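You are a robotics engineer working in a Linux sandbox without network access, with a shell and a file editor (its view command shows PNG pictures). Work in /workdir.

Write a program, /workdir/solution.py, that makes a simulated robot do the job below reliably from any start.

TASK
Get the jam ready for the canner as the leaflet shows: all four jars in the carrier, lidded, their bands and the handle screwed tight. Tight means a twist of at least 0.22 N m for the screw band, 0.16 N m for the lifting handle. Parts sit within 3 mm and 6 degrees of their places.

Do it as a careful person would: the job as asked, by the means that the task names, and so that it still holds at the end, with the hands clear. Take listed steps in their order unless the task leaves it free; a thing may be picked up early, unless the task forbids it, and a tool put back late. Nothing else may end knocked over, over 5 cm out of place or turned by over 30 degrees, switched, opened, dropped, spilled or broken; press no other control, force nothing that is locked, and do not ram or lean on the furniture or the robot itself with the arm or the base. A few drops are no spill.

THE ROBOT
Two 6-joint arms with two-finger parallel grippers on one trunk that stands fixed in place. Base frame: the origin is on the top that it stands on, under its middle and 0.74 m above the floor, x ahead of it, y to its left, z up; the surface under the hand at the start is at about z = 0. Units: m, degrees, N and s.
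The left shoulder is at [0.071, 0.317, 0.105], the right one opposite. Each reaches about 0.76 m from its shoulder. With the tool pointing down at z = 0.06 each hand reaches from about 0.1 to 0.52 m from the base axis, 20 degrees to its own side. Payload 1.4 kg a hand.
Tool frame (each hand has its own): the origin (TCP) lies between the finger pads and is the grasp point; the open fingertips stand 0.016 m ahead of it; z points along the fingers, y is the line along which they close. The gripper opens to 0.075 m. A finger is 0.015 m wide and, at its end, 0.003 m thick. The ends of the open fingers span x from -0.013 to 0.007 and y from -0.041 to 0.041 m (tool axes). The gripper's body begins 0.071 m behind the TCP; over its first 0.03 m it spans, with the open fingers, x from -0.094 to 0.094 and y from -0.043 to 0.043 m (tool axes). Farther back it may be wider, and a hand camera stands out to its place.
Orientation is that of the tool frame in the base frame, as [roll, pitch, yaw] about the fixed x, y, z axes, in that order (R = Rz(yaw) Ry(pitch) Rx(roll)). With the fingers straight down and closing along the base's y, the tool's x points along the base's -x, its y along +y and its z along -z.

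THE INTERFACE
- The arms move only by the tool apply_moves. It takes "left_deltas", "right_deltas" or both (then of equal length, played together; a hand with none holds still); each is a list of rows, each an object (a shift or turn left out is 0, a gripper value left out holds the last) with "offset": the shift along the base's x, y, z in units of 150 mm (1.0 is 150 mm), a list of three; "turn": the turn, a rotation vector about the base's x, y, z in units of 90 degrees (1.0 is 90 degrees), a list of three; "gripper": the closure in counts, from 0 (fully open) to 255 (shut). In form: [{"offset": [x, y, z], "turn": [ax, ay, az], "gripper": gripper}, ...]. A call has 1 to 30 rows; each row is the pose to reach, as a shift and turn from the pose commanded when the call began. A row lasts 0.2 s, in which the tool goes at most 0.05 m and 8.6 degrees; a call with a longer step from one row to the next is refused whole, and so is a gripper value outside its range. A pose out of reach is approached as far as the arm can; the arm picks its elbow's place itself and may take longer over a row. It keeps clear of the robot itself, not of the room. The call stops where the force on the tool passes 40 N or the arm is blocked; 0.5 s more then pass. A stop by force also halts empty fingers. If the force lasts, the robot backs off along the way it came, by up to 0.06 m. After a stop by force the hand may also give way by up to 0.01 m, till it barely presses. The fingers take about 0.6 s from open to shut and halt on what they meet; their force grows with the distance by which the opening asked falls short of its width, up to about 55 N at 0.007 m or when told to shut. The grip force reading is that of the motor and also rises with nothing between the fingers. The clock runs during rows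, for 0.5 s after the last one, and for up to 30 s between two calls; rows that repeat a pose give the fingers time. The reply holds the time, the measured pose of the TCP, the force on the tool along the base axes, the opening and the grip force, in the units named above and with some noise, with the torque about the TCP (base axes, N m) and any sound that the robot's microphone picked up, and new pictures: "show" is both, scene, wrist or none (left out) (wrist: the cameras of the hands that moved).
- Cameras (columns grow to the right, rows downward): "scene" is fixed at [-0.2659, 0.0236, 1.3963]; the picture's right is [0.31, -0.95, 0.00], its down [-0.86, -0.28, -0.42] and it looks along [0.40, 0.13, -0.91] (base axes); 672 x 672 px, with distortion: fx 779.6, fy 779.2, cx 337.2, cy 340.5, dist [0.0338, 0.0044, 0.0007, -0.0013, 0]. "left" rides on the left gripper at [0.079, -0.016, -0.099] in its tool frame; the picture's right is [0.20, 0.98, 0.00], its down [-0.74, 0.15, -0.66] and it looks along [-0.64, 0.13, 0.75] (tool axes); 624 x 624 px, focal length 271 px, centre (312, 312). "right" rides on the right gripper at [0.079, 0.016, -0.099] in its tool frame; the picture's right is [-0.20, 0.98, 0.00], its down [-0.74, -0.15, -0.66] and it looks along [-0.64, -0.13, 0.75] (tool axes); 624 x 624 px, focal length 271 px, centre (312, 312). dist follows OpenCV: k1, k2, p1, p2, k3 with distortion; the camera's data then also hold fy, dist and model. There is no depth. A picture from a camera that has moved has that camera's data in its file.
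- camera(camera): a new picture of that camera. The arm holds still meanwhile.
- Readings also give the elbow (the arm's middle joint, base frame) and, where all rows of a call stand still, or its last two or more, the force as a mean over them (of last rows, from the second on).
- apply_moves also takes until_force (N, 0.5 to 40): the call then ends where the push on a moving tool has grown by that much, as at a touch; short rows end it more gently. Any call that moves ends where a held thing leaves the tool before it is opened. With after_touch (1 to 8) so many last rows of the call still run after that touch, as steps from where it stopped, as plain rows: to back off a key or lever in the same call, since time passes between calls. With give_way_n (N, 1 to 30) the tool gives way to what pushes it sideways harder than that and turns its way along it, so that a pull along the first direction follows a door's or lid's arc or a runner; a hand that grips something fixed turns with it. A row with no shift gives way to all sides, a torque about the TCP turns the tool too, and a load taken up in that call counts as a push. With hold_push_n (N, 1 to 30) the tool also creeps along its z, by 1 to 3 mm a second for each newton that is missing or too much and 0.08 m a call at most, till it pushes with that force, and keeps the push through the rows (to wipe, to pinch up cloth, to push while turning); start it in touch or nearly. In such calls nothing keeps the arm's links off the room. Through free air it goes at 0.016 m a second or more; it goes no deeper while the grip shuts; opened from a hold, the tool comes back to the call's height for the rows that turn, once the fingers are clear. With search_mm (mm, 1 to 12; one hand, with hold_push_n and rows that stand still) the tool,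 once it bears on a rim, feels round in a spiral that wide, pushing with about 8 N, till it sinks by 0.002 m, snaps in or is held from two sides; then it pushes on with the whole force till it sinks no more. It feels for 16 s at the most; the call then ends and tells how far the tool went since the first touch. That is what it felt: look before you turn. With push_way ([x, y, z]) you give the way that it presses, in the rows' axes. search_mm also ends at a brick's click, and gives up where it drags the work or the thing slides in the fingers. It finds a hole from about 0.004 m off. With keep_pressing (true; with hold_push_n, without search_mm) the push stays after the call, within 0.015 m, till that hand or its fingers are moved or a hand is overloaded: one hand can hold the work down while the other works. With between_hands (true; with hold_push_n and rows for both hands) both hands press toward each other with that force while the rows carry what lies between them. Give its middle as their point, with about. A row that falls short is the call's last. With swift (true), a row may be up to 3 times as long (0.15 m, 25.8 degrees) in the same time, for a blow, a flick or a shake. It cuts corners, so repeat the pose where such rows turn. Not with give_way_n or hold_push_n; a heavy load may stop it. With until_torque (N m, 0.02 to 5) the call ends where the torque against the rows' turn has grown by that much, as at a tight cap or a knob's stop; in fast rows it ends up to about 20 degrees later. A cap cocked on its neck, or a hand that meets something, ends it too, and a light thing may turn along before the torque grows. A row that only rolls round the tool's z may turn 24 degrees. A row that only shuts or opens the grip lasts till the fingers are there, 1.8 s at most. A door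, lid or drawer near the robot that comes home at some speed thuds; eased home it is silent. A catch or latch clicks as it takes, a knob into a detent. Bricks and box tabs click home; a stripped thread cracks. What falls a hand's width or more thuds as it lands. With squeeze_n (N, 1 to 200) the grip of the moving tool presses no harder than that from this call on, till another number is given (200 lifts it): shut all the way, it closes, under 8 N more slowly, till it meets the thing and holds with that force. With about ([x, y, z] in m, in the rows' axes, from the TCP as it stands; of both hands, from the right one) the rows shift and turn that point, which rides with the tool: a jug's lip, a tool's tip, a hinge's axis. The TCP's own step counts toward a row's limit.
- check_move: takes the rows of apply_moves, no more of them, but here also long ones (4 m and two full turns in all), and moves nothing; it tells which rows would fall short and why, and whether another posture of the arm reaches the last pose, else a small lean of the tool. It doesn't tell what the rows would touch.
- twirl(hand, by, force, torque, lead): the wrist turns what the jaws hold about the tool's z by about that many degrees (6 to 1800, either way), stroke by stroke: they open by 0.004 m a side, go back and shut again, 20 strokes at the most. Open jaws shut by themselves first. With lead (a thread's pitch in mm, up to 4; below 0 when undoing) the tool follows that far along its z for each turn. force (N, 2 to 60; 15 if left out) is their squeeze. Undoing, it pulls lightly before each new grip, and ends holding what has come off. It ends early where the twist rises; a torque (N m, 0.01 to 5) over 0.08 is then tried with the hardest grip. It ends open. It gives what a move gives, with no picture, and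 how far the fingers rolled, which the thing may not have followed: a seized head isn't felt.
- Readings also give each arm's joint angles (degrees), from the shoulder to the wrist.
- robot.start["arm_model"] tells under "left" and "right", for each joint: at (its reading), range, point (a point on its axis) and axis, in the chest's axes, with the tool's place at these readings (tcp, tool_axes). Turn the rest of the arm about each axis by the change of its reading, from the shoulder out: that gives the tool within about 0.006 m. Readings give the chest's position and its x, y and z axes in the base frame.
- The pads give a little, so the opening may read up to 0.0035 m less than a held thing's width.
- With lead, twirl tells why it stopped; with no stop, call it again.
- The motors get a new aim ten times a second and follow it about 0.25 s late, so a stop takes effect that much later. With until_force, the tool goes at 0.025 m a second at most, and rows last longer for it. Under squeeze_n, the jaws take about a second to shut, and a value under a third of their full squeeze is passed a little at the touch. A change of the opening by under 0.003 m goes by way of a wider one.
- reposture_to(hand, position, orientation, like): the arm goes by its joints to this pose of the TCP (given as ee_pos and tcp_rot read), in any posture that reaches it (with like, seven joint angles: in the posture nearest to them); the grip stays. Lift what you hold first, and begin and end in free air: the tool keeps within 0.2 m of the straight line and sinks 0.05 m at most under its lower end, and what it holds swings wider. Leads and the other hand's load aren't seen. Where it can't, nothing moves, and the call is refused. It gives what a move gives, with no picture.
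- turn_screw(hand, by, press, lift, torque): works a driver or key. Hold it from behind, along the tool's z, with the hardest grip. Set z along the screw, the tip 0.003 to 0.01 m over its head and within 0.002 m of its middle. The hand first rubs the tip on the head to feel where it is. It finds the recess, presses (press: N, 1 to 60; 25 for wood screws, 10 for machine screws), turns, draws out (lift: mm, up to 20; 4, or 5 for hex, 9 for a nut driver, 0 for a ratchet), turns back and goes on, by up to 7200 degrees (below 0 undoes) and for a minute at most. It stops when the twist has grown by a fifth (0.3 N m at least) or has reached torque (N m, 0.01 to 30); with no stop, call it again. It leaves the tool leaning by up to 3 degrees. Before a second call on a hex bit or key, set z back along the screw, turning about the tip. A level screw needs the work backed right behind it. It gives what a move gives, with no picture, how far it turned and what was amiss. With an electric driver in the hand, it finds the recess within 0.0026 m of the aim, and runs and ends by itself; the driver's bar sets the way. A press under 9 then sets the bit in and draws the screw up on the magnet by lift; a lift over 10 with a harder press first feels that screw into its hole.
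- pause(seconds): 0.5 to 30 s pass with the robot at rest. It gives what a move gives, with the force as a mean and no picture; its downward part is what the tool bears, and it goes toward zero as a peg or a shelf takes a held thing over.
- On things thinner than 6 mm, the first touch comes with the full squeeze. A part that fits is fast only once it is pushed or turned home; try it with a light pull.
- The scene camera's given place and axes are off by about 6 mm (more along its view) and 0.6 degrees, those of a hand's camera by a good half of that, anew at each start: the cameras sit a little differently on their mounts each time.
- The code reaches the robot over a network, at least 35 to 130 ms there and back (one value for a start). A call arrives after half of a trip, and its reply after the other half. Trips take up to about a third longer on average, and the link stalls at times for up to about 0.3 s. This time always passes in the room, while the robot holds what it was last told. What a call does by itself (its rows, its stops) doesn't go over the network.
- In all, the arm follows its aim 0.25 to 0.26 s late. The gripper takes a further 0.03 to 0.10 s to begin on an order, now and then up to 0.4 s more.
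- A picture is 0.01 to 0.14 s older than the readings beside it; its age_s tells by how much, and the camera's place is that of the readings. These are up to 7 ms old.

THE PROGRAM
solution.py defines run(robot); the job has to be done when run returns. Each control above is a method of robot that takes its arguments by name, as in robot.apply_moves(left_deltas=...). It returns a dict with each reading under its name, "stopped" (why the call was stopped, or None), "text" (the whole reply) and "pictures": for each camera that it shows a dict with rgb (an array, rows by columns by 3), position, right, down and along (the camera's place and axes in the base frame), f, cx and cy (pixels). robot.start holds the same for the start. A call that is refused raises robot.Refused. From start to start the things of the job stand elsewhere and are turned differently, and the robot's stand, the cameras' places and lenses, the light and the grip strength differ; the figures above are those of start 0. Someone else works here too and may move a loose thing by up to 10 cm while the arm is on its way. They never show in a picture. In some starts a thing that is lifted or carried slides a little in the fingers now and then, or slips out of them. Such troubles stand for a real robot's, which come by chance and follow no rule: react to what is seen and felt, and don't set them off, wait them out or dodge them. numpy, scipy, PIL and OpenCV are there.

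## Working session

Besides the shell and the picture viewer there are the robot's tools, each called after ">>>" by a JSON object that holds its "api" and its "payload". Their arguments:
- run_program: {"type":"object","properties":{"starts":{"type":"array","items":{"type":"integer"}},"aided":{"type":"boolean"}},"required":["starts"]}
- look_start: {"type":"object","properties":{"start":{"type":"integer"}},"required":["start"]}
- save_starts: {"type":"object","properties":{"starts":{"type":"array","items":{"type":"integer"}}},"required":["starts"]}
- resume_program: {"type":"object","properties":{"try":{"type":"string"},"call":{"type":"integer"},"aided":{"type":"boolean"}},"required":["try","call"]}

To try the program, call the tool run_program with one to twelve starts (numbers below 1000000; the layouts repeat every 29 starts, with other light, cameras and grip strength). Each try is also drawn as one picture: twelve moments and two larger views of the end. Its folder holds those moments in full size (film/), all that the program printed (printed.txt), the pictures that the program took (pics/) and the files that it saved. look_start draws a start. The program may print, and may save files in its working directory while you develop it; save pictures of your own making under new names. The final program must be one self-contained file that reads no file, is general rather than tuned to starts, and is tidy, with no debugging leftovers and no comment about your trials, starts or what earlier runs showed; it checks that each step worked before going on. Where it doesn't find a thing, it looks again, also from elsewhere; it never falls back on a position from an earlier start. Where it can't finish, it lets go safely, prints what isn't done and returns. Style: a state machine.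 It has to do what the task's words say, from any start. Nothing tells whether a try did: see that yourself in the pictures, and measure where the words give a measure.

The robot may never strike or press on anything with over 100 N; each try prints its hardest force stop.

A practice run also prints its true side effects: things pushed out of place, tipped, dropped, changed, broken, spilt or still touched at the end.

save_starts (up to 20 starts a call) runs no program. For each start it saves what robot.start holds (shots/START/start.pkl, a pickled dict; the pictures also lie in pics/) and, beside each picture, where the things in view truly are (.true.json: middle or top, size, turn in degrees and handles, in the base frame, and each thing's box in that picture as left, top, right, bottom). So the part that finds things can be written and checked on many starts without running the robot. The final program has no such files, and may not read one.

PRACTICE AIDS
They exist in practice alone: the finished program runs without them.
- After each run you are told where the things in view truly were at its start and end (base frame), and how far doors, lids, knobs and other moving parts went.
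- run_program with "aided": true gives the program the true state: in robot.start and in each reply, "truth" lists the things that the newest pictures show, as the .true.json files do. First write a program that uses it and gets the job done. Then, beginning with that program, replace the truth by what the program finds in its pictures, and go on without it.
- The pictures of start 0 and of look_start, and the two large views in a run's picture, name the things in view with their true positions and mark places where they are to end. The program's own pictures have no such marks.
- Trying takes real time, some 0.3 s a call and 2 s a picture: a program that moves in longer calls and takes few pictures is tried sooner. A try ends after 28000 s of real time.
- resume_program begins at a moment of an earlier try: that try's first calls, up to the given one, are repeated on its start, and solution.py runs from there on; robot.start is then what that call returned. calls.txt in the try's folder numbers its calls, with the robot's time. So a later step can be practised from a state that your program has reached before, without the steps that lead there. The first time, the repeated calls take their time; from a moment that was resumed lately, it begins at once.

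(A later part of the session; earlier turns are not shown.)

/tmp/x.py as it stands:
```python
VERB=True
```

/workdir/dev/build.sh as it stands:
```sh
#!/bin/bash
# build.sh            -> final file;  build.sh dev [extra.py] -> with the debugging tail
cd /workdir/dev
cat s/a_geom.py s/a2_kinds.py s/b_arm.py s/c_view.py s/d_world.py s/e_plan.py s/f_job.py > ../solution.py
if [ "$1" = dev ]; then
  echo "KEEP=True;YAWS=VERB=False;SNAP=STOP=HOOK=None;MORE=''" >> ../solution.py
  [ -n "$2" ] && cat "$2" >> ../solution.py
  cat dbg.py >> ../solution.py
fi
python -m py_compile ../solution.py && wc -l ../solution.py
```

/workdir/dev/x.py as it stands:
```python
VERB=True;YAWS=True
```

```bash
cd /workdir/dev && cp -r s s_032 && ./build.sh dev x.py
```

```text
1639 ../solution.py
```

>>> {"api": "run_program", "payload": {"starts": [12,74,76,60,62,66,69,71,77,79,83,86], "aided": true}}

```text
start 12: the program ran to its end; ended at 1528 s after 655 calls; force stops 0; side effects: none; picture: runs/032_start12/film.png
truly, at the start (base frame, m): jar carrier middle [0.364, 0.301, 0.013], turned -105.0 degrees; jam jar middle [0.492, 0.562, 0.035], turned -157.0 degrees; jar lid middle [0.277, -0.137, 0.008], turned 125.0 degrees; jam jar middle [0.155, 0.493, 0.035], turned -50.0 degrees; jar lid middle [0.535, -0.111, 0.008], turned 70.0 degrees; jam jar middle [0.32, 0.484, 0.035], turned -133.0 degrees; jar lid middle [0.407, 0.095, 0.008], turned 141.0 degrees; jam jar middle [0.085, 0.581, 0.035], turned 72.0 degrees; jar lid middle [0.288, -0.011, 0.008], turned 147.0 degrees; screw band middle [0.151, -0.029, 0.011], turned -91.0 degrees; screw band middle [0.458, -0.019, 0.011], turned -116.0 degrees; screw band middle [0.35, -0.092, 0.011], turned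 -179.0 degrees; screw band middle [0.218, 0.111, 0.011], turned 42.0 degrees; lifting handle middle [0.272, 0.802, 0.062], turned 107.0 degrees; leaflet middle [0.689, 0.344, 0.133], turned -87.0 degrees; handle holder middle [0.323, 0.69, 0.014], turned -90.0 degrees
truly, at the end (base frame, m): jar carrier middle [0.366, 0.299, 0.013], turned -106.0 degrees; jam jar middle [0.307, 0.268, 0.04], turned -164.0 degrees; jar lid middle [0.422, 0.331, 0.077], turned -154.0 degrees; jam jar middle [0.334, 0.356, 0.04], turned -64.0 degrees; jar lid middle [0.334, 0.357, 0.077], turned -70.0 degrees; jam jar middle [0.423, 0.331, 0.04], turned -150.0 degrees; jar lid middle [0.307, 0.267, 0.077], turned 107.0 degrees; jam jar middle [0.398, 0.242, 0.04], turned 8.0 degrees; jar lid middle [0.398, 0.241, 0.077], turned -151.0 degrees; screw band middle [0.398, 0.242, 0.075], turned -64.0 degrees; screw band middle [0.334, 0.356, 0.075], turned -122.0 degrees; screw band middle [0.423, 0.331, 0.075], turned 157.0 degrees; screw band middle [0.307, 0.268, 0.075], turned -5.0 degrees; lifting handle middle [0.366, 0.299, 0.08], turned 24.0 degrees; handle holder middle [0.323, 0.69, 0.014], turned -90.0 degrees
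approach: the jar isn't where it was
carry: the left arm was stopped: stopped in row 16 (left hand): the held thing left the tool; the commanded pose is now the measured one
approach: the lid isn't where it was
carry: the left arm was stopped: stopped in row 17 (left hand): the held thing left the tool; the commanded pose is now the measured one
The lid sits crooked.
The lid sits crooked.
The lid sits crooked.
The lid sits crooked.
The lid sits crooked.
carry: the carrier isn't seen where it was
Not done: a lid may sit crooked

start 74: the program ran to its end; ended at 1455 s after 612 calls; force stops 0; side effects: none; picture: runs/032_start74/film.png
truly, at the start (base frame, m): jar carrier middle [0.259, -0.115, 0.013], turned 125.0 degrees; jam jar middle [0.203, 0.101, 0.035], turned 133.0 degrees; jar lid middle [0.169, -0.378, 0.008], turned 176.0 degrees; jam jar middle [0.553, 0.199, 0.035], turned -23.0 degrees; jar lid middle [0.422, -0.626, 0.008], turned -147.0 degrees; jam jar middle [0.363, 0.117, 0.035], turned 68.0 degrees; jar lid middle [0.123, -0.486, 0.008], turned 47.0 degrees; jam jar middle [0.079, 0.092, 0.035], turned -59.0 degrees; jar lid middle [0.412, -0.408, 0.008], turned -135.0 degrees; screw band middle [0.279, -0.319, 0.011], turned 38.0 degrees; screw band middle [0.268, -0.427, 0.011], turned -56.0 degrees; screw band middle [0.211, -0.552, 0.011], turned 18.0 degrees; screw band middle [0.315, -0.514, 0.011], turned 148.0 degrees; lifting handle middle [0.299, 0.206, 0.062], turned 14.0 degrees; handle holder middle [0.323, 0.29, 0.014], turned -90.0 degrees; leaflet middle [0.541, -0.076, 0.133], turned -87.0 degrees
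truly, at the end (base frame, m): jar carrier middle [0.261, -0.113, 0.013], turned 123.0 degrees; jam jar middle [0.275, -0.049, 0.04], turned 128.0 degrees; jar lid middle [0.275, -0.049, 0.077], turned -131.0 degrees; jam jar middle [0.247, -0.178, 0.04], turned -85.0 degrees; jar lid middle [0.325, -0.127, 0.077], turned -40.0 degrees; jam jar middle [0.325, -0.127, 0.04], turned 30.0 degrees; jar lid middle [0.196, -0.1, 0.077], turned 180.0 degrees; jam jar middle [0.195, -0.1, 0.04], turned -4.0 degrees; jar lid middle [0.247, -0.178, 0.077], turned -77.0 degrees; screw band middle [0.247, -0.178, 0.075], turned -14.0 degrees; screw band middle [0.325, -0.127, 0.075], turned -68.0 degrees; screw band middle [0.275, -0.049, 0.075], turned 47.0 degrees; screw band middle [0.195, -0.1, 0.075], turned 163.0 degrees; lifting handle middle [0.261, -0.113, 0.08], turned -110.0 degrees; handle holder middle [0.323, 0.29, 0.014], turned -90.0 degrees
approach: the jar isn't where it was
The jam is ready for the canner.

start 76: the program ran to its end; ended at 1392 s after 596 calls; force stops 0; side effects: none; picture: runs/032_start76/film.png
truly, at the start (base frame, m): jar carrier middle [0.38, 0.19, 0.013], turned -167.0 degrees; jam jar middle [0.224, 0.499, 0.035], turned 54.0 degrees; jar lid middle [0.347, -0.208, 0.008], turned -1.0 degrees; jam jar middle [0.435, 0.412, 0.035], turned 132.0 degrees; jar lid middle [0.132, -0.19, 0.008], turned -146.0 degrees; jam jar middle [0.196, 0.29, 0.035], turned 153.0 degrees; jar lid middle [0.27, 0.004, 0.008], turned -149.0 degrees; jam jar middle [0.3, 0.385, 0.035], turned -104.0 degrees; jar lid middle [0.438, -0.038, 0.008], turned 66.0 degrees; screw band middle [0.359, -0.078, 0.011], turned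 87.0 degrees; screw band middle [0.309, -0.286, 0.011], turned -105.0 degrees; screw band middle [0.116, 0.107, 0.011], turned -43.0 degrees; screw band middle [0.176, -0.073, 0.011], turned -139.0 degrees; lifting handle middle [0.221, 0.692, 0.062], turned 48.0 degrees; leaflet middle [0.672, 0.148, 0.133], turned -80.0 degrees; handle holder middle [0.323, 0.59, 0.014], turned -90.0 degrees
truly, at the end (base frame, m): jar carrier middle [0.381, 0.19, 0.013], turned -166.0 degrees; jam jar middle [0.325, 0.224, 0.04], turned 44.0 degrees; jar lid middle [0.325, 0.224, 0.077], turned 126.0 degrees; jam jar middle [0.437, 0.156, 0.04], turned 152.0 degrees; jar lid middle [0.437, 0.156, 0.077], turned 3.0 degrees; jam jar middle [0.346, 0.134, 0.04], turned 175.0 degrees; jar lid middle [0.346, 0.134, 0.077], turned -53.0 degrees; jam jar middle [0.415, 0.247, 0.04], turned -65.0 degrees; jar lid middle [0.414, 0.247, 0.077], turned -176.0 degrees; screw band middle [0.415, 0.247, 0.075], turned 103.0 degrees; screw band middle [0.437, 0.156, 0.075], turned -58.0 degrees; screw band middle [0.325, 0.224, 0.075], turned -35.0 degrees; screw band middle [0.346, 0.134, 0.075], turned -123.0 degrees; lifting handle middle [0.381, 0.19, 0.08], turned 0.0 degrees; handle holder middle [0.323, 0.59, 0.014], turned -90.0 degrees
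The jam is ready for the canner.

start 60: the program ran to its end; ended at 1363 s after 587 calls; force stops 0; side effects: none; picture: runs/032_start60/film.png
truly, at the start (base frame, m): jar carrier middle [0.387, 0.202, 0.013], turned -93.0 degrees; jam jar middle [0.171, 0.24, 0.035], turned -83.0 degrees; jar lid middle [0.24, -0.074, 0.008], turned 85.0 degrees; jam jar middle [0.205, 0.419, 0.035], turned 110.0 degrees; jar lid middle [0.228, -0.307, 0.008], turned -157.0 degrees; jam jar middle [0.31, 0.426, 0.035], turned -21.0 degrees; jar lid middle [0.453, -0.074, 0.008], turned 14.0 degrees; jam jar middle [0.22, 0.592, 0.035], turned 156.0 degrees; jar lid middle [0.458, 0.004, 0.008], turned 11.0 degrees; screw band middle [0.334, -0.124, 0.011], turned 158.0 degrees; screw band middle [0.299, -0.253, 0.011], turned -90.0 degrees; screw band middle [0.243, 0.008, 0.011], turned -69.0 degrees; screw band middle [0.379, -0.288, 0.011], turned 154.0 degrees; lifting handle middle [0.569, 0.393, 0.062], turned 81.0 degrees; handle holder middle [0.323, 0.59, 0.014], turned -90.0 degrees; leaflet middle [0.694, 0.129, 0.133], turned -95.0 degrees
truly, at the end (base frame, m): jar carrier middle [0.388, 0.205, 0.013], turned -94.0 degrees; jam jar middle [0.344, 0.255, 0.04], turned -33.0 degrees; jar lid middle [0.338, 0.163, 0.077], turned -173.0 degrees; jam jar middle [0.431, 0.156, 0.04], turned 96.0 degrees; jar lid middle [0.437, 0.249, 0.077], turned 56.0 degrees; jam jar middle [0.437, 0.248, 0.04], turned 6.0 degrees; jar lid middle [0.343, 0.256, 0.077], turned 124.0 degrees; jam jar middle [0.338, 0.163, 0.04], turned 131.0 degrees; jar lid middle [0.431, 0.156, 0.077], turned 94.0 degrees; screw band middle [0.344, 0.255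, 0.075], turned 167.0 degrees; screw band middle [0.437, 0.248, 0.075], turned -7.0 degrees; screw band middle [0.338, 0.163, 0.075], turned -70.0 degrees; screw band middle [0.431, 0.156, 0.075], turned -132.0 degrees; lifting handle middle [0.388, 0.205, 0.08], turned 101.0 degrees; handle holder middle [0.323, 0.59, 0.014], turned -90.0 degrees
The jam is ready for the canner.

start 62: the program ran to its end; ended at 1833 s after 750 calls; force stops 0; side effects: none; picture: runs/032_start62/film.png
truly, at the start (base frame, m): jar carrier middle [0.267, 0.173, 0.013], turned -56.0 degrees; jam jar middle [0.271, 0.372, 0.035], turned -65.0 degrees; jar lid middle [0.385, -0.209, 0.008], turned 162.0 degrees; jam jar middle [0.177, 0.437, 0.035], turned 17.0 degrees; jar lid middle [0.436, -0.027, 0.008], turned -175.0 degrees; jam jar middle [0.106, 0.558, 0.035], turned -65.0 degrees; jar lid middle [0.261, -0.171, 0.008], turned 151.0 degrees; jam jar middle [0.39, 0.371, 0.035], turned 170.0 degrees; jar lid middle [0.058, 0.096, 0.008], turned -15.0 degrees; screw band middle [0.353, -0.081, 0.011], turned -72.0 degrees; screw band middle [0.021, -0.152, 0.011], turned -96.0 degrees; screw band middle [0.164, -0.315, 0.011], turned -117.0 degrees; screw band middle [0.221, -0.032, 0.011], turned 126.0 degrees; lifting handle middle [0.401, 0.584, 0.062], turned -158.0 degrees; leaflet middle [0.584, 0.252, 0.133], turned -84.0 degrees; handle holder middle [0.223, 0.59, 0.014], turned -90.0 degrees
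truly, at the end (base frame, m): jar carrier middle [0.266, 0.174, 0.013], turned -58.0 degrees; jam jar middle [0.33, 0.159, 0.04], turned -54.0 degrees; jar lid middle [0.201, 0.19, 0.077], turned -94.0 degrees; jam jar middle [0.252, 0.11, 0.04], turned -49.0 degrees; jar lid middle [0.33, 0.159, 0.077], turned -161.0 degrees; jam jar middle [0.201, 0.189, 0.04], turned -114.0 degrees; jar lid middle [0.252, 0.11, 0.077], turned -132.0 degrees; jam jar middle [0.28, 0.237, 0.04], turned -163.0 degrees; jar lid middle [0.28, 0.238, 0.077], turned -180.0 degrees; screw band middle [0.33, 0.159, 0.075], turned -88.0 degrees; screw band middle [0.201, 0.189, 0.075], turned -149.0 degrees; screw band middle [0.28, 0.237, 0.075], turned 32.0 degrees; screw band middle [0.252, 0.11, 0.075], turned 106.0 degrees; lifting handle middle [0.266, 0.174, 0.08], turned 136.0 degrees; handle holder middle [0.223, 0.59, 0.014], turned -90.0 degrees
approach: the left arm was stopped: out of reach
approach: the left arm was stopped: out of reach
approach: the right arm was stopped: out of reach
approach: the left arm was stopped: out of reach
approach: the left arm was stopped: out of reach
approach: the right arm was stopped: out of reach
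approach: the left arm was stopped: out of reach
approach: the left arm was stopped: out of reach
approach: the right arm was stopped: out of reach
approach: the left arm was stopped: out of reach
approach: the left arm was stopped: out of reach
approach: the left arm was stopped: out of reach
approach: the left arm was stopped: out of reach
approach: the left arm was stopped: out of reach
grasp: it found no way there; nothing moved
approach: the left arm was stopped: out of reach
approach: the left arm was stopped: out of reach
carry: the carrier isn't seen where it was
The jam is ready for the canner.

start 66: the program ran to its end; ended at 1293 s after 552 calls; force stops 0; side effects: none; picture: runs/032_start66/film.png
truly, at the start (base frame, m): jar carrier middle [0.396, 0.284, 0.013], turned -167.0 degrees; jam jar middle [0.273, 0.508, 0.035], turned -118.0 degrees; jar lid middle [0.173, 0.145, 0.008], turned -178.0 degrees; jam jar middle [0.218, 0.723, 0.035], turned -34.0 degrees; jar lid middle [0.337, -0.223, 0.008], turned -73.0 degrees; jam jar middle [0.172, 0.509, 0.035], turned -99.0 degrees; jar lid middle [0.154, 0.009, 0.008], turned -47.0 degrees; jam jar middle [0.519, 0.62, 0.035], turned -71.0 degrees; jar lid middle [0.486, 0.094, 0.008], turned 67.0 degrees; screw band middle [0.292, -0.13, 0.011], turned -27.0 degrees; screw band middle [0.45, 0.007, 0.011], turned -116.0 degrees; screw band middle [0.365, -0.001, 0.011], turned 32.0 degrees; screw band middle [0.174, -0.085, 0.011], turned 132.0 degrees; lifting handle middle [0.396, 0.444, 0.062], turned 74.0 degrees; leaflet middle [0.678, 0.28, 0.133], turned -98.0 degrees; handle holder middle [0.323, 0.69, 0.014], turned -90.0 degrees
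truly, at the end (base frame, m): jar carrier middle [0.397, 0.285, 0.013], turned -167.0 degrees; jam jar middle [0.432, 0.341, 0.04], turned -90.0 degrees; jar lid middle [0.34, 0.32, 0.077], turned -65.0 degrees; jam jar middle [0.361, 0.23, 0.04], turned -58.0 degrees; jar lid middle [0.452, 0.249, 0.077], turned 82.0 degrees; jam jar middle [0.452, 0.249, 0.04], turned -114.0 degrees; jar lid middle [0.361, 0.23, 0.077], turned 71.0 degrees; jam jar middle [0.34, 0.321, 0.04], turned -42.0 degrees; jar lid middle [0.432, 0.34, 0.077], turned 164.0 degrees; screw band middle [0.432, 0.341, 0.075], turned 9.0 degrees; screw band middle [0.452, 0.249, 0.075], turned -118.0 degrees; screw band middle [0.361, 0.23, 0.075], turned 14.0 degrees; screw band middle [0.34, 0.321, 0.075], turned 170.0 degrees; lifting handle middle [0.397, 0.285, 0.08], turned 64.0 degrees; handle holder middle [0.323, 0.69, 0.014], turned -90.0 degrees
The jam is ready for the canner.

start 69: the program ran to its end; ended at 1572 s after 734 calls; force stops 0; side effects: none; picture: runs/032_start69/film.png
truly, at the start (base frame, m): jar carrier middle [0.435, 0.027, 0.013], turned -98.0 degrees; jam jar middle [0.351, 0.227, 0.035], turned 128.0 degrees; jar lid middle [0.2, -0.146, 0.008], turned 36.0 degrees; jam jar middle [0.232, 0.082, 0.035], turned -105.0 degrees; jar lid middle [0.31, -0.162, 0.008], turned 169.0 degrees; jam jar middle [0.194, 0.221, 0.035], turned -63.0 degrees; jar lid middle [0.389, -0.147, 0.008], turned 16.0 degrees; jam jar middle [0.225, 0.332, 0.035], turned -173.0 degrees; jar lid middle [0.492, -0.15, 0.008], turned -43.0 degrees; screw band middle [0.159, -0.006, 0.011], turned 119.0 degrees; screw band middle [0.28, -0.27, 0.011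], turned -59.0 degrees; screw band middle [0.465, -0.246, 0.011], turned 25.0 degrees; screw band middle [0.275, -0.37, 0.011], turned 111.0 degrees; handle holder middle [0.323, 0.49, 0.014], turned -90.0 degrees; leaflet middle [0.679, 0.065, 0.133], turned -92.0 degrees
truly, at the end (base frame, m): jar carrier middle [0.439, 0.024, 0.013], turned -97.0 degrees; jam jar middle [0.398, 0.075, 0.04], turned 170.0 degrees; jar lid middle [0.398, 0.075, 0.077], turned 136.0 degrees; jam jar middle [0.387, -0.017, 0.04], turned -58.0 degrees; jar lid middle [0.387, -0.017, 0.077], turned -140.0 degrees; jam jar middle [0.491, 0.065, 0.04], turned 40.0 degrees; jar lid middle [0.48, -0.028, 0.077], turned 23.0 degrees; jam jar middle [0.48, -0.028, 0.04], turned 146.0 degrees; jar lid middle [0.491, 0.065, 0.077], turned 72.0 degrees; screw band middle [0.398, 0.075, 0.075], turned 122.0 degrees; screw band middle [0.387, -0.017, 0.075], turned -83.0 degrees; screw band middle [0.48, -0.028, 0.075], turned -50.0 degrees; screw band middle [0.491, 0.065, 0.075], turned -177.0 degrees; lifting handle middle [0.439, 0.024, 0.08], turned -87.0 degrees; handle holder middle [0.323, 0.49, 0.014], turned -90.0 degrees
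tighten: the right arm was stopped: stopped in row 3 (right hand): the arm was blocked; the commanded pose is now the measured one
tighten: the right arm was stopped: stopped in row 3 (right hand): the arm was blocked; the commanded pose is now the measured one
tighten: the right arm was stopped: stopped in row 3 (right hand): the arm was blocked; the commanded pose is now the measured one
tighten: the right arm was stopped: stopped in row 3 (right hand): the arm was blocked; the commanded pose is now the measured one
tighten: the right arm was stopped: stopped in row 3 (right hand): the arm was blocked; the commanded pose is now the measured one
tighten: the right arm was stopped: stopped in row 3 (right hand): the arm was blocked; the commanded pose is now the measured one
tighten: the right arm was stopped: stopped in row 3 (right hand): the arm was blocked; the commanded pose is now the measured one
tighten: the right arm was stopped: stopped in row 3 (right hand): the arm was blocked; the commanded pose is now the measured one
tighten: the left arm was stopped: stopped in row 6 (left hand): the arm was blocked; the commanded pose is now the measured one
tighten: the left arm was stopped: stopped in row 3 (left hand): the arm was blocked; the commanded pose is now the measured one
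tighten: the left arm was stopped: stopped in row 5 (left hand): the arm was blocked; the commanded pose is now the measured one
tighten: the left arm was stopped: stopped in row 3 (left hand): the arm was blocked; the commanded pose is now the measured one
tighten: the left arm was stopped: stopped in row 5 (left hand): the arm was blocked; the commanded pose is now the measured one
tighten: the left arm was stopped: stopped in row 3 (left hand): the arm was blocked; the commanded pose is now the measured one
carry: the carrier isn't seen where it was
Not done: a band may not be screwed tight

start 71: the program ran to its end; ended at 1313 s after 547 calls; force stops 0; side effects: none; picture: runs/032_start71/film.png
truly, at the start (base frame, m): jar carrier middle [0.355, 0.342, 0.013], turned -98.0 degrees; jam jar middle [0.09, 0.524, 0.035], turned 121.0 degrees; jar lid middle [0.337, 0.154, 0.008], turned -137.0 degrees; jam jar middle [0.22, 0.64, 0.035], turned -147.0 degrees; jar lid middle [0.408, -0.195, 0.008], turned -143.0 degrees; jam jar middle [0.455, 0.603, 0.035], turned -88.0 degrees; jar lid middle [0.129, 0.229, 0.008], turned -3.0 degrees; jam jar middle [0.359, 0.504, 0.035], turned 1.0 degrees; jar lid middle [0.431, 0.028, 0.008], turned 179.0 degrees; screw band middle [0.334, -0.044, 0.011], turned 63.0 degrees; screw band middle [0.087, 0.074, 0.011], turned 45.0 degrees; screw band middle [0.493, 0.13, 0.011], turned -137.0 degrees; screw band middle [0.493, -0.105, 0.011], turned -116.0 degrees; lifting handle middle [0.282, 0.533, 0.062], turned 31.0 degrees; leaflet middle [0.71, 0.271, 0.133], turned -86.0 degrees; handle holder middle [0.323, 0.69, 0.014], turned -90.0 degrees
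truly, at the end (base frame, m): jar carrier middle [0.357, 0.342, 0.013], turned -98.0 degrees; jam jar middle [0.316, 0.395, 0.04], turned 117.0 degrees; jar lid middle [0.395, 0.289, 0.077], turned -53.0 degrees; jam jar middle [0.409, 0.381, 0.04], turned -120.0 degrees; jar lid middle [0.316, 0.395, 0.077], turned 41.0 degrees; jam jar middle [0.303, 0.302, 0.04], turned -65.0 degrees; jar lid middle [0.408, 0.381, 0.077], turned -179.0 degrees; jam jar middle [0.395, 0.289, 0.04], turned 34.0 degrees; jar lid middle [0.304, 0.302, 0.077], turned -85.0 degrees; screw band middle [0.303, 0.302, 0.075], turned 78.0 degrees; screw band middle [0.409, 0.381, 0.075], turned 173.0 degrees; screw band middle [0.395, 0.289, 0.075], turned -156.0 degrees; screw band middle [0.316, 0.395, 0.075], turned -31.0 degrees; lifting handle middle [0.357, 0.342, 0.08], turned -22.0 degrees; handle holder middle [0.323, 0.69, 0.014], turned -90.0 degrees
The jam is ready for the canner.

start 77: the program ran to its end; ended at 1637 s after 664 calls; force stops 0; side effects: jam handle is still touched; picture: runs/032_start77/film.png
truly, at the start (base frame, m): jar carrier middle [0.281, -0.192, 0.013], turned 107.0 degrees; jam jar middle [0.267, 0.02, 0.035], turned -83.0 degrees; jar lid middle [0.444, -0.387, 0.008], turned -84.0 degrees; jam jar middle [0.407, 0.063, 0.035], turned 31.0 degrees; jar lid middle [0.144, -0.369, 0.008], turned -134.0 degrees; jam jar middle [0.134, 0.073, 0.035], turned -165.0 degrees; jar lid middle [0.308, -0.399, 0.008], turned -66.0 degrees; jam jar middle [0.226, 0.122, 0.035], turned 78.0 degrees; jar lid middle [0.163, -0.513, 0.008], turned 38.0 degrees; screw band middle [0.16, -0.666, 0.011], turned 6.0 degrees; screw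 band middle [0.306, -0.523, 0.011], turned 60.0 degrees; screw band middle [0.393, -0.533, 0.011], turned -108.0 degrees; screw band middle [0.338, -0.646, 0.011], turned 42.0 degrees; lifting handle middle [0.071, -0.111, 0.062], turned -78.0 degrees; handle holder middle [0.323, 0.19, 0.014], turned -90.0 degrees; leaflet middle [0.645, -0.286, 0.133], turned -75.0 degrees
truly, at the end (base frame, m): jar carrier middle [0.296, -0.166, 0.013], turned 98.0 degrees; jam jar middle [0.335, -0.113, 0.04], turned 4.0 degrees; jar lid middle [0.349, -0.206, 0.077], turned 44.0 degrees; jam jar middle [0.244, -0.126, 0.04], turned 10.0 degrees; jar lid middle [0.335, -0.113, 0.077], turned -37.0 degrees; jam jar middle [0.268, -0.216, 0.043], turned -66.0 degrees; jam jar middle [0.349, -0.206, 0.04], turned 126.0 degrees; jar lid middle [0.244, -0.126, 0.077], turned 151.0 degrees; screw band middle [0.244, -0.126, 0.076], turned 32.0 degrees; screw band middle [0.349, -0.206, 0.075], turned 121.0 degrees; screw band middle [0.335, -0.113, 0.075], turned -26.0 degrees; screw band middle [0.299, -0.209, 0.058], turned 113.0 degrees; lifting handle middle [0.237, -0.169, 0.122], turned -169.0 degrees; leaflet middle [0.645, -0.286, 0.133], turned -75.0 degrees; handle holder middle [0.323, 0.19, 0.014], turned -90.0 degrees
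calibrate: the carrier's dots weren't made out
approach: the jar isn't where it was
approach: the band isn't where it was
regrip: the jaws didn't close on the band
regrip: the jaws didn't close on the band
regrip: the jaws didn't close on the band
regrip: the jaws didn't close on the band
regrip: the jaws didn't close on the band
regrip: the jaws didn't close on the band
regrip: the jaws didn't close on the band
regrip: the jaws didn't close on the band
carry: the carrier isn't seen where it was
tug: the handle's thread hasn't caught
tug: the handle's thread hasn't caught
tug: the handle's thread hasn't caught
tug: the handle's thread hasn't caught
tug: the handle's thread hasn't caught
tug: the handle's thread hasn't caught
tug: the handle's thread hasn't caught
carry: no clear route for the right arm
carry: no clear route for the right arm
carry: no clear route for the right arm
carry: no clear route for the right arm
carry: no clear route for the right arm
carry: no clear route for the right arm
carry: no clear route for the right arm
carry: no clear route for the right arm
carry: no clear route for the right arm
carry: no clear route for the right arm
carry: no clear route for the right arm
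carry: no clear route for the right arm
carry: no clear route for the right arm
carry: no clear route for the right arm
carry: no clear route for the right arm
carry: no clear route for the right arm
carry: no clear route for the right arm
carry: no clear route for the right arm
carry: no clear route for the right arm
Not done: 1 handle(s) not in place, a band may not be screwed tight

start 79: the program ran to its end; ended at 1496 s after 638 calls; force stops 0; side effects: none; picture: runs/032_start79/film.png
truly, at the start (base frame, m): jar carrier middle [0.372, 0.27, 0.013], turned -100.0 degrees; jam jar middle [0.08, 0.531, 0.035], turned -104.0 degrees; jar lid middle [0.44, -0.27, 0.008], turned 154.0 degrees; jam jar middle [0.156, 0.448, 0.035], turned 7.0 degrees; jar lid middle [0.345, -0.264, 0.008], turned -66.0 degrees; jam jar middle [0.466, 0.59, 0.035], turned -16.0 degrees; jar lid middle [0.35, 0.066, 0.008], turned -50.0 degrees; jam jar middle [0.466, 0.496, 0.035], turned -164.0 degrees; jar lid middle [0.454, 0.047, 0.008], turned -178.0 degrees; screw band middle [0.086, 0.164, 0.011], turned -63.0 degrees; screw band middle [0.312, -0.158, 0.011], turned -143.0 degrees; screw band middle [0.147, -0.051, 0.011], turned -18.0 degrees; screw band middle [0.127, -0.146, 0.011], turned 108.0 degrees; lifting handle middle [0.413, 0.712, 0.062], turned -58.0 degrees; handle holder middle [0.323, 0.59, 0.014], turned -90.0 degrees; leaflet middle [0.677, 0.083, 0.133], turned -87.0 degrees
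truly, at the end (base frame, m): jar carrier middle [0.373, 0.269, 0.013], turned -101.0 degrees; jam jar middle [0.337, 0.324, 0.04], turned -125.0 degrees; jar lid middle [0.427, 0.305, 0.077], turned -39.0 degrees; jam jar middle [0.409, 0.215, 0.04], turned -41.0 degrees; jar lid middle [0.336, 0.324, 0.077], turned 94.0 degrees; jam jar middle [0.318, 0.233, 0.04], turned -65.0 degrees; jar lid middle [0.41, 0.215, 0.077], turned 28.0 degrees; jam jar middle [0.427, 0.305, 0.04], turned -112.0 degrees; jar lid middle [0.318, 0.233, 0.077], turned -154.0 degrees; screw band middle [0.337, 0.324, 0.075], turned -46.0 degrees; screw band middle [0.409, 0.215, 0.075], turned -125.0 degrees; screw band middle [0.318, 0.233, 0.075], turned -48.0 degrees; screw band middle [0.427, 0.305, 0.075], turned -170.0 degrees; lifting handle middle [0.373, 0.269, 0.08], turned -44.0 degrees; handle holder middle [0.323, 0.59, 0.014], turned -90.0 degrees
carry: the carrier isn't seen where it was
The jam is ready for the canner.

start 83: the program ran to its end; ended at 1327 s after 584 calls; force stops 0; side effects: none; picture: runs/032_start83/film.png
truly, at the start (base frame, m): jar carrier middle [0.399, 0.243, 0.013], turned -173.0 degrees; jam jar middle [0.156, 0.374, 0.035], turned 15.0 degrees; jar lid middle [0.303, -0.153, 0.008], turned -13.0 degrees; jam jar middle [0.209, 0.202, 0.035], turned 39.0 degrees; jar lid middle [0.133, -0.072, 0.008], turned -113.0 degrees; jam jar middle [0.234, 0.64, 0.035], turned 23.0 degrees; jar lid middle [0.336, 0.032, 0.008], turned 106.0 degrees; jam jar middle [0.321, 0.456, 0.035], turned -4.0 degrees; jar lid middle [0.305, -0.061, 0.008], turned -169.0 degrees; screw band middle [0.26, 0.008, 0.011], turned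 0.0 degrees; screw band middle [0.158, -0.254, 0.011], turned -48.0 degrees; screw band middle [0.454, -0.015, 0.011], turned -89.0 degrees; screw band middle [0.334, -0.343, 0.011], turned 26.0 degrees; lifting handle middle [0.444, 0.554, 0.062], turned -130.0 degrees; handle holder middle [0.323, 0.59, 0.014], turned -90.0 degrees; leaflet middle [0.696, 0.144, 0.133], turned -85.0 degrees
truly, at the end (base frame, m): jar carrier middle [0.4, 0.24, 0.013], turned -173.0 degrees; jam jar middle [0.347, 0.281, 0.04], turned 14.0 degrees; jar lid middle [0.451, 0.198, 0.077], turned 96.0 degrees; jam jar middle [0.451, 0.198, 0.04], turned 88.0 degrees; jar lid middle [0.44, 0.291, 0.077], turned 45.0 degrees; jam jar middle [0.358, 0.189, 0.04], turned -4.0 degrees; jar lid middle [0.358, 0.189, 0.077], turned 178.0 degrees; jam jar middle [0.441, 0.291, 0.04], turned 23.0 degrees; jar lid middle [0.347, 0.282, 0.077], turned -56.0 degrees; screw band middle [0.358, 0.189, 0.075], turned -5.0 degrees; screw band middle [0.451, 0.198, 0.075], turned 53.0 degrees; screw band middle [0.347, 0.281, 0.075], turned -93.0 degrees; screw band middle [0.441, 0.291, 0.075], turned 129.0 degrees; lifting handle middle [0.4, 0.24, 0.08], turned -157.0 degrees; handle holder middle [0.323, 0.59, 0.014], turned -90.0 degrees
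The jam is ready for the canner.

start 86: the program ran to its end; ended at 1281 s after 543 calls; force stops 0; side effects: none; picture: runs/032_start86/film.png
truly, at the start (base frame, m): jar carrier middle [0.264, 0.284, 0.013], turned 81.0 degrees; jam jar middle [0.28, 0.783, 0.035], turned 80.0 degrees; jar lid middle [0.26, 0.11, 0.008], turned -95.0 degrees; jam jar middle [0.37, 0.596, 0.035], turned -151.0 degrees; jar lid middle [0.378, -0.022, 0.008], turned -148.0 degrees; jam jar middle [0.462, 0.551, 0.035], turned 101.0 degrees; jar lid middle [0.286, 0.011, 0.008], turned 180.0 degrees; jam jar middle [0.208, 0.548, 0.035], turned 132.0 degrees; jar lid middle [0.465, 0.153, 0.008], turned 23.0 degrees; screw band middle [0.205, -0.076, 0.011], turned 179.0 degrees; screw band middle [0.165, 0.037, 0.011], turned -172.0 degrees; screw band middle [0.368, 0.112, 0.011], turned -176.0 degrees; screw band middle [0.215, -0.173, 0.011], turned -136.0 degrees; lifting handle middle [0.11, 0.531, 0.062], turned 19.0 degrees; leaflet middle [0.647, 0.219, 0.133], turned -98.0 degrees; handle holder middle [0.323, 0.69, 0.014], turned -90.0 degrees
truly, at the end (base frame, m): jar carrier middle [0.265, 0.285, 0.013], turned 81.0 degrees; jam jar middle [0.211, 0.246, 0.04], turned 5.0 degrees; jar lid middle [0.303, 0.23, 0.077], turned -13.0 degrees; jam jar middle [0.303, 0.231, 0.04], turned -151.0 degrees; jar lid middle [0.226, 0.339, 0.077], turned 0.0 degrees; jam jar middle [0.226, 0.338, 0.04], turned -179.0 degrees; jar lid middle [0.211, 0.246, 0.077], turned -70.0 degrees; jam jar middle [0.317, 0.323, 0.04], turned 148.0 degrees; jar lid middle [0.317, 0.323, 0.077], turned 116.0 degrees; screw band middle [0.226, 0.338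, 0.075], turned -147.0 degrees; screw band middle [0.317, 0.323, 0.075], turned -128.0 degrees; screw band middle [0.303, 0.231, 0.075], turned 161.0 degrees; screw band middle [0.211, 0.246, 0.075], turned -83.0 degrees; lifting handle middle [0.265, 0.285, 0.08], turned -65.0 degrees; handle holder middle [0.323, 0.69, 0.014], turned -90.0 degrees
carry: the carrier isn't seen where it was
The jam is ready for the canner.
```

```bash
cd /workdir; grep -v "settle" runs/032_start77/out.txt | cut -c1-330 | head -150
```

```text
[6 17s] start 
[9 30s] seek_carrier 
!! calibrate: the carrier's dots weren't made out
[27 97s] recover -> seek_carrier
[28 101s] seek_carrier 
[45 166s] calibrate 
   l [-0.8  0.8  0.5  0.3  1.8  2. ] [-7.2 -2.6 -3.6 -1.1  7.4 -2.6] sd [0.4 0.4 0.7 0.7 0.2 0.4] [4.3 3.5 2.5 1.7 1.9 1.8]
   r [ 0.1  0.8 -0.3  0.5 -0.3 -0.7] [ 0.8  0.5 -1.  -1.1  3.5 -1.5] sd [0.4 0.4 0.6 0.5 0.2 0.4] [3.  2.9 1.7 0.8 1.  1.5]
   missing 13 n 0 C [ 282.1 -190.9    0. ] leaflet None
[59 227s] survey 
   l [-0.6  1.2  0.3  0.4  1.3  2.2] [-2.  -1.4 -1.9 -2.1  4.2 -2.7] sd [0.3 0.3 0.5 0.5 0.1 0.4] [3.9 3.  2.  1.  1.6 1.5]
   r [ 0.1  1.  -0.4  0.5 -0.4 -0.4] [ 0.1 -0.  -1.8 -0.9  3.3 -1.1] sd [0.3 0.2 0.5 0.4 0.1 0.4] [2.8 2.7 1.5 0.5 0.9 1.4]
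   missing 0 n 13 C [ 281.8 -191.3    0. ] leaflet (array([ 556., -312.,    0.]), np.float64(14.999999999999998))
[59 227s] choose === jar right lean 15 from [267.5  20.8] r382 roll 50 to 0 [ 313.2 -133.2] r303 roll 50 stroke None 0.0 cost -2.1
[63 242s] approach seen-true [0.7 0.4 0. ]
[66 249s] grasp 
[67 251s] lift w 0.0533 grip [-0.5  0.   5.6] tilt [-0.2  0.3] sd [0.6 0.3 1.1] held True abs [ 0.5 -0.3  0.2] truetilt 1
[68 255s] carry w 0.0533 grip [-0.7 -0.1  5.8] tilt [-0.6  0.4] sd [0.5 0.3 1. ] held True REL [-0.8 -0.2 -0.9] dots True car True truetilt 0
[72 262s] place off [-0.6 -0.9 -0.5] F [ 1.3 -0.6  7.3] -> release
[74 266s] release 
[75 269s] check share 0.94 measured None true (array([ 0. , -0.3, -0. ]), 0) 
[75 269s] choose === jar right lean 15 from [134.9  74.5] r382 roll 50 to 3 [ 339.8 -222.6] r290 roll 60 stroke None 0.0 cost -1.5
!! approach: the jar isn't where it was
[83 293s] recover -> choose
[83 293s] choose === jar right lean 22 from [226.8 122.6] r454 roll -50 to 3 [ 339.8 -222.6] r290 roll -50 stroke None 0.0 cost -1.3
[87 306s] approach seen-true [-0.5  0.9  0. ]
[89 310s] grasp 
[90 312s] lift w 0.0533 grip [-0.2 -0.1  4.2] tilt [-0.5 -0.2] sd [0.5 0.2 0.9] held True abs [-0.3  1.4  0.5] truetilt 1
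[92 321s] carry w 0.0533 grip [-0.4 -0.1  3.9] tilt [-0.5  0.2] sd [0.5 0.2 0.9] held True REL [ 0.2  0.9 -0.6] dots True car True truetilt 0
[95 326s] place off [-1.1 -0.3 -0.1] F [-0.5  0.3  8.6] -> release
[97 329s] release 
[98 332s] check share 1.0 measured None true (array([-1.3, -0. , -0. ]), 0) 
[98 332s] choose === jar left lean 15 from [407.7  63.4] r421 roll -50 to None [312.  -4.] r395 roll -50 stroke None 0.0 cost -0.8
[104 355s] approach seen-true [0.3 0.6 0. ]
[112 371s] grasp 
[113 373s] lift w 0.0533 grip [1.  0.3 5.8] tilt [-0.1  0.4] sd [0.9 0.3 1.2] held True abs [-1.1  1.8  0.5] truetilt 1
[114 378s] carry w 0.0533 grip [ 2.1  0.3 10.8] tilt [ 0.2 -0.3] sd [1.1 0.3 1.4] held True abs [-0.9 -0.  -0.4] truetilt 1
[117 382s] place off [ 0.   0.1 -0.1] F [ 1.2 -1.1  7.5] -> release
[119 384s] release 
[120 387s] check 
[120 387s] choose === jar right lean 8 from [312.4  -3. ] r390 roll -50 to 1 [ 222.7 -160.4] r214 roll -50 stroke None 0.0 cost -1.1
[126 412s] approach seen-true [-0.1  0.2  0. ]
[129 419s] grasp 
[130 421s] lift w 0.0533 grip [ 1.  -0.1  2.8] tilt [-0.1  0. ] sd [0.6 0.2 0.9] held True abs [-1.7 -0.   0.7] truetilt 1
[132 427s] carry w 0.0533 grip [ 0.9 -0.2  2.7] tilt [-0.1  0.1] sd [0.6 0.2 0.8] held True REL [-0.9 -0.4 -0.8] dots True car True truetilt 0
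[137 436s] place off [-1.2 -1.2 -0.5] F [ 1.  -1.5  7.5] -> release
[139 440s] release 
[140 443s] check share 1.0 measured None true (array([-0.7,  0. , -0. ]), 0) 
[140 443s] choose === jar left lean 35 from [109.4  -5.2] r309 roll -90 to None [216.  -4.] r342 roll -50 stroke None 0.0 cost 3.0
[147 467s] approach seen-true [0.3 1.  0. ]
[149 472s] grasp 
[150 474s] lift w 0.0533 grip [ 0.3 -0.1  5.7] tilt [0.5 0.2] sd [0.8 0.2 1.4] held True abs [-0.9  1.1 -0.6] truetilt 1
[151 480s] carry w 0.0533 grip [ 0.5 -0.1  4.5] tilt [0.9 0.3] sd [0.7 0.2 1.1] held True abs [-1.1  1.1 -0.2] truetilt 1
[154 484s] place off [-0.9  3.  -0.5] F [1.  0.7 5.9] -> release
[156 487s] release 
[157 490s] check 
[157 490s] choose 
[166 529s] survey 
   l [-0.4  1.1  0.4  0.4  1.3  2.3] [-0.3 -0.6 -4.4 -2.2 -1.5 -3.1] sd [0.3 0.3 0.3 0.3 0.1 0.3] [3.8 2.9 1.7 0.7 0.5 1. ]
   r [ 0.2  1.1 -0.4  0.5 -0.4 -0.2] [ 0.  -0.9 -1.9 -1.   3.5 -1.4] sd [0.3 0.1 0.2 0.2 0.1 0.2] [2.7 2.7 0.9 0.3 0.4 0.7]
   missing 0 n 10 C [ 281.1 -191.9    0. ] leaflet (array([ 556., -312.,    0.]), np.float64(14.999999999999998))
[166 529s] choose === jar right lean 8 from [216.6  -2. ] r337 roll -50 to 2 [ 249.8 -250. ] r196 roll -70 stroke None 0.0 cost -2.0
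[169 539s] approach seen-true [-1.1 -0.3  0. ]
[171 543s] grasp 
[172 545s] lift w 0.0533 grip [0.6 0.  5. ] tilt [-0.2  0.2] sd [0.6 0.2 0.8] held True abs [-0.4 -0.3  0.7] truetilt 1
[174 553s] carry w 0.0533 grip [ 0.5 -0.1  5.2] tilt [-0.2  0.3] sd [0.5 0.2 0.8] held True REL [ 0.6 -0.5  0.1] dots True car True truetilt 0
[178 560s] place off [-0.6 -0.4 -0.5] F [ 0.1 -1.6  7.2] -> release
[180 563s] release 
[181 566s] check share 1.0 measured None true (array([-1. ,  0.3, -0. ]), 0) 
[181 566s] choose === lid right lean 15 from [ 308.6 -400.8] r268 roll -60 to 2 [ 249.8 -250. ] r196 roll -50 stroke None 0.0 cost -2.5
[184 578s] approach seen-true [ 1.1 -0.8 -0.5]
[187 584s] grasp 
[188 586s] lift w 0.0431 grip [-0.6  0.1 12.8] tilt [ 0.3 -0.4] sd [0.6 0.2 1.1] held True abs [ 0.1 -2.2 -0.7] truetilt 1
[189 592s] carry w 0.0431 grip [-0.3  0.1 12.5] tilt [ 0.2 -0.7] sd [0.5 0.2 1. ] held True REL [ 0.3 -0.3 -0.6] dots True car True truetilt 1
[192 596s] place off [-1.1 -0.5 -0.6] F [0.  0.  4.9] -> release
[194 598s] release 
[195 601s] check share 1.0 measured (array([-0.9, -0.6, -0.4]), False) true (array([-1. ,  0.3,  0. ]), 0) 
[195 601s] choose === lid right lean 15 from [ 444.8 -388.2] r395 roll -50 to 3 [ 339.3 -223.1] r290 roll -50 stroke None 0.0 cost -2.4
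[198 613s] approach seen-true [ 0.4  0.6 -0.5]
[201 619s] grasp 
[202 621s] lift w 0.0434 grip [-1.1 -0.  13.9] tilt [ 0.4 -0.6] sd [0.6 0.2 1. ] held True abs [ 0.9 -1.6 -0.1] truetilt 1
[204 627s] carry w 0.0434 grip [-1.  -0.1 13.8] tilt [ 0.4 -1. ] sd [0.5 0.2 0.9] held True REL [ 0.9 -0.2 -0.6] dots True car True truetilt 1
[207 632s] place off [-1.  -0.7 -1. ] F [-0.3  0.2  5.3] -> release
[209 634s] release 
[210 636s] check share 1.0 measured (array([-1.2,  0.3,  0.3]), False) true (array([-1.3, -0. ,  0. ]), 0) 
[210 636s] choose === lid right lean 15 from [ 162.8 -515.5] r239 roll -50 to 1 [ 223.1 -160.4] r215 roll -50 stroke None 0.0 cost -1.7
[214 650s] approach seen-true [-0.5 -1.5 -0.5]
[216 654s] grasp 
[217 656s] lift w 0.0431 grip [-0.3 -0.1 13.1] tilt [ 0.3 -0.9] sd [0.6 0.2 1. ] held True abs [-1.  -1.3 -1.3] truetilt 1
[219 665s] carry w 0.0431 grip [ 0.  -0.  12.6] tilt [ 0.3 -0.9] sd [0.5 0.2 0.9] held True REL [-0.6 -0.5 -0.5] dots True car True truetilt 1
[223 672s] place off [-0.6 -1.3 -1.2] F [0.4 0.6 4.4] -> release
[225 674s] release 
[226 676s] check share 0.98 measured (array([-0.7, -1.2, -1. ]), False) true (array([-0.7,  0. ,  0. ]), 0) 
[226 676s] choose === lid right lean -24 from [ 143.4 -371.3] r110 roll -10 to 0 [ 312.5 -133.6] r302 roll -100 stroke None 0.0 cost 5.0
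[230 689s] approach seen-true [ 0.3 -0.5 -0.5]
[232 693s] grasp 
[233 695s] lift w 0.0431 grip [-0.6 -0.3 12.5] tilt [-0.1 -0.1] sd [0.6 0.2 0.9] held True abs [-0.2 -0.6 -0.1] truetilt 0
[235 702s] carry w 0.0428 grip [-0.3 -0.2 14.2] tilt [-0.1 -0.1] sd [0.5 0.2 0.8] held True REL [-0.6 -1.1 -0.7] dots True car True truetilt 1
[241 713s] place off [ 0.5 -1.3 -1.8] F [-0.6 -0.4  6. ] -> release
[243 715s] release 
[244 717s] check share 0.99 measured (array([ 0.3, -1. , -0.8]), False) true (array([ 0. , -1.3,  0. ]), 0) 
[244 717s] choose === band right lean 15 from [ 306.9 -524.4] r334 roll -50 to 3 [ 339.3 -223. ] r290 roll -50 stroke [ 90. -90.  30. -50.] 22 cost -0.7
[248 731s] approach seen-true [ 0.8 -1.2 -0.5]
[251 737s] grasp 
[252 740s] lift w 0.0508 grip [0.2 0.2 9. ] tilt [ 0.1 -0.8] sd [0.5 0.2 0.8] held True abs [ 0.7 -1.6 -0.4] truetilt 1
[254 747s] carry w 0.0508 grip [0.2 0.2 8.8] tilt [ 0.2 -0.4] sd [0.4 0.1 0.7] held True REL [ 0.5 -0.1  0.4] dots True car True truetilt 1
[258 754s] place off [-1.2  0.2 -0.5] F [ 1.  -0.5  6.7] -> engage
[261 762s] engage turned 0 w 0.0505 
[265 774s] screw turned 180 w 0.0505 [0 18/3 M-0.08 z-2] [180 18/2 M0.06 z-5]
[265 774s] tug None
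[269 784s] regrip turned 180 w 0.0505 
[273 795s] screw turned 350 w 0.0505 [180 19/1 M-0.04 z-5] [350 17/3 M0.05 z-7]
[273 795s] tug None
[276 802s] regrip turned 350 w 0.0505 
    text 286 ['taken']
[287 816s] tighten turned 430 w 0.0505 [350 16/11 M-0.08 z-8] [360 26/21 M0.06 z-12] [370 29/21 M0.01 z-12] [380 27/21 M0.03 z-12] [390 32/21 M0.06 z-12] [400 27/23 M0.04 z-10] [410 27/23 M0.06 z-10] [420 27/24 M0.02 z-10] [430 27/24 M0.07 z-10] yaw -172.0 below 161.0 diff 27.0 car (array([ 281., -191.]), 107.0) jar (array([ 0.7
[290 822s] regrip turned 430 w 0.0502 
    text 298 ['taken']
[299 833s] tighten turned 490 w 0.0505 [430 16/13 M-0.11 z-9] [440 26/20 M0.06 z-13] [450 28/21 M0.01 z-13] [460 27/21 M0.12 z-13] [470 27/23 M0.31 z-13] [480 27/24 M0.30 z-11] [490 27/22 M0.31 z-11] yaw 131.0 below 137.0 diff 354.0 car (array([ 281., -191.]), 107.0) jar (array([0.7, 1. , 5. ]), 1) gaps [  3.4   5.4   2.2 -14.3 
[301 835s] release 
[302 838s] check share None measured (array([-1. , -0.1,  0.8]), False) true (array([-0.3, -1. , -0.5]), 0) yaw 128.0 below 134.0 diff 354.0
[302 838s] choose === band right lean 15 from [ 394.2 -534.1] r408 roll -50 to 0 [ 312.3 -132.3] r303 roll -50 stroke [ 90. -90.  30. -50.] 22 cost -0.4
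[306 850s] approach seen-true [ 1.4  0.1 -0.5]
[311 861s] grasp 
[312 863s] lift w 0.0508 grip [-0.8  0.2  7.8] tilt [ 0.2 -0.8] sd [0.5 0.2 0.8] held True abs [ 0.5 -1.7  0.3] truetilt 1
[314 872s] carry w 0.0508 grip [-0.7  0.3  7.4] tilt [ 0.2 -0.4] sd [0.4 0.1 0.7] held True REL [-0.1 -0.3  0.4] dots True car True truetilt 1
[317 876s] place off [-1.  -1.  -0.3] F [-0.2  1.1  6.8] -> engage
[320 884s] engage turned 0 w 0.0505 
[324 896s] screw turned 180 w 0.0505 [0 18/1 M-0.10 z-2] [180 19/2 M0.09 z-4]
[324 896s] tug None
[328 906s] regrip turned 180 w 0.0505 
[332 917s] screw turned 350 w 0.0505 [180 18/1 M-0.01 z-4] [350 17/2 M0.06 z-6]
[332 917s] tug None
[335 924s] regrip turned 350 w 0.0502 
    text 345 ['taken']
[346 938s] tighten turned 430 w 0.0505 [350 17/11 M-0.08 z-8] [360 24/22 M0.08 z-12] [370 28/22 M0.04 z-12] [380 28/22 M0.06 z-12] [390 30/21 M0.06 z-12] [400 28/23 M0.06 z-10] [410 28/22 M0.07 z-10] [420 26/24 M0.07 z-11] [430 26/22 M0.00 z-10] yaw 34.0 below 30.0 diff 4.0 car (array([ 281., -190.]), 107.0) jar (array([0. , 1.7
[349 944s] regrip turned 430 w 0.0505 
    text 356 ['taken']
[357 953s] tighten turned 480 w 0.0505 [430 17/11 M-0.02 z-9] [440 25/22 M0.05 z-13] [450 28/21 M0.06 z-13] [460 27/22 M0.14 z-13] [470 28/22 M0.38 z-13] [480 28/23 M0.31 z-11] yaw -16.0 below 15.0 diff 329.0 car (array([ 281., -190.]), 107.0) jar (array([-1. ,  1.7,  5. ]), 1) gaps [ 4.6  5.7  3.5 -9.  21.  -9.9]
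[359 956s] release 
[360 958s] check share None measured (array([-0.6, -0.8,  0.4]), False) true (array([ 0. , -1.3, -0.5]), 0) yaw -19.0 below 12.0 diff 329.0
[360 958s] choose === band right lean 8 from [ 339.4 -647.5] r446 roll -50 to 2 [ 250.1 -247.5] r197 roll -50 stroke [ 90. -90.  10. -50.] 22 cost 0.2
[364 973s] approach seen-true [ 0.3 -2.1 -0.5]
[368 982s] grasp 
[369 984s] lift w 0.0508 grip [0.1 0.2 7. ] tilt [-0.1 -0.8] sd [0.5 0.2 0.8] held True abs [ 0.3 -1.7  0.7] truetilt 1
[371 993s] carry w 0.0508 grip [0.1 0.2 7. ] tilt [ 0.  -0.7] sd [0.4 0.1 0.7] held True REL [-0.   0.2  0.4] dots True car True truetilt 1
[375 1000s] place off [-0.6 -1.  -0.1] F [1.4 0.6 6. ] -> engage
[378 1008s] engage turned 0 w 0.0502 
[382 1020s] screw turned 180 w 0.0502 [0 16/2 M-0.04 z-2] [180 21/2 M0.08 z-3]
[382 1020s] tug None
```

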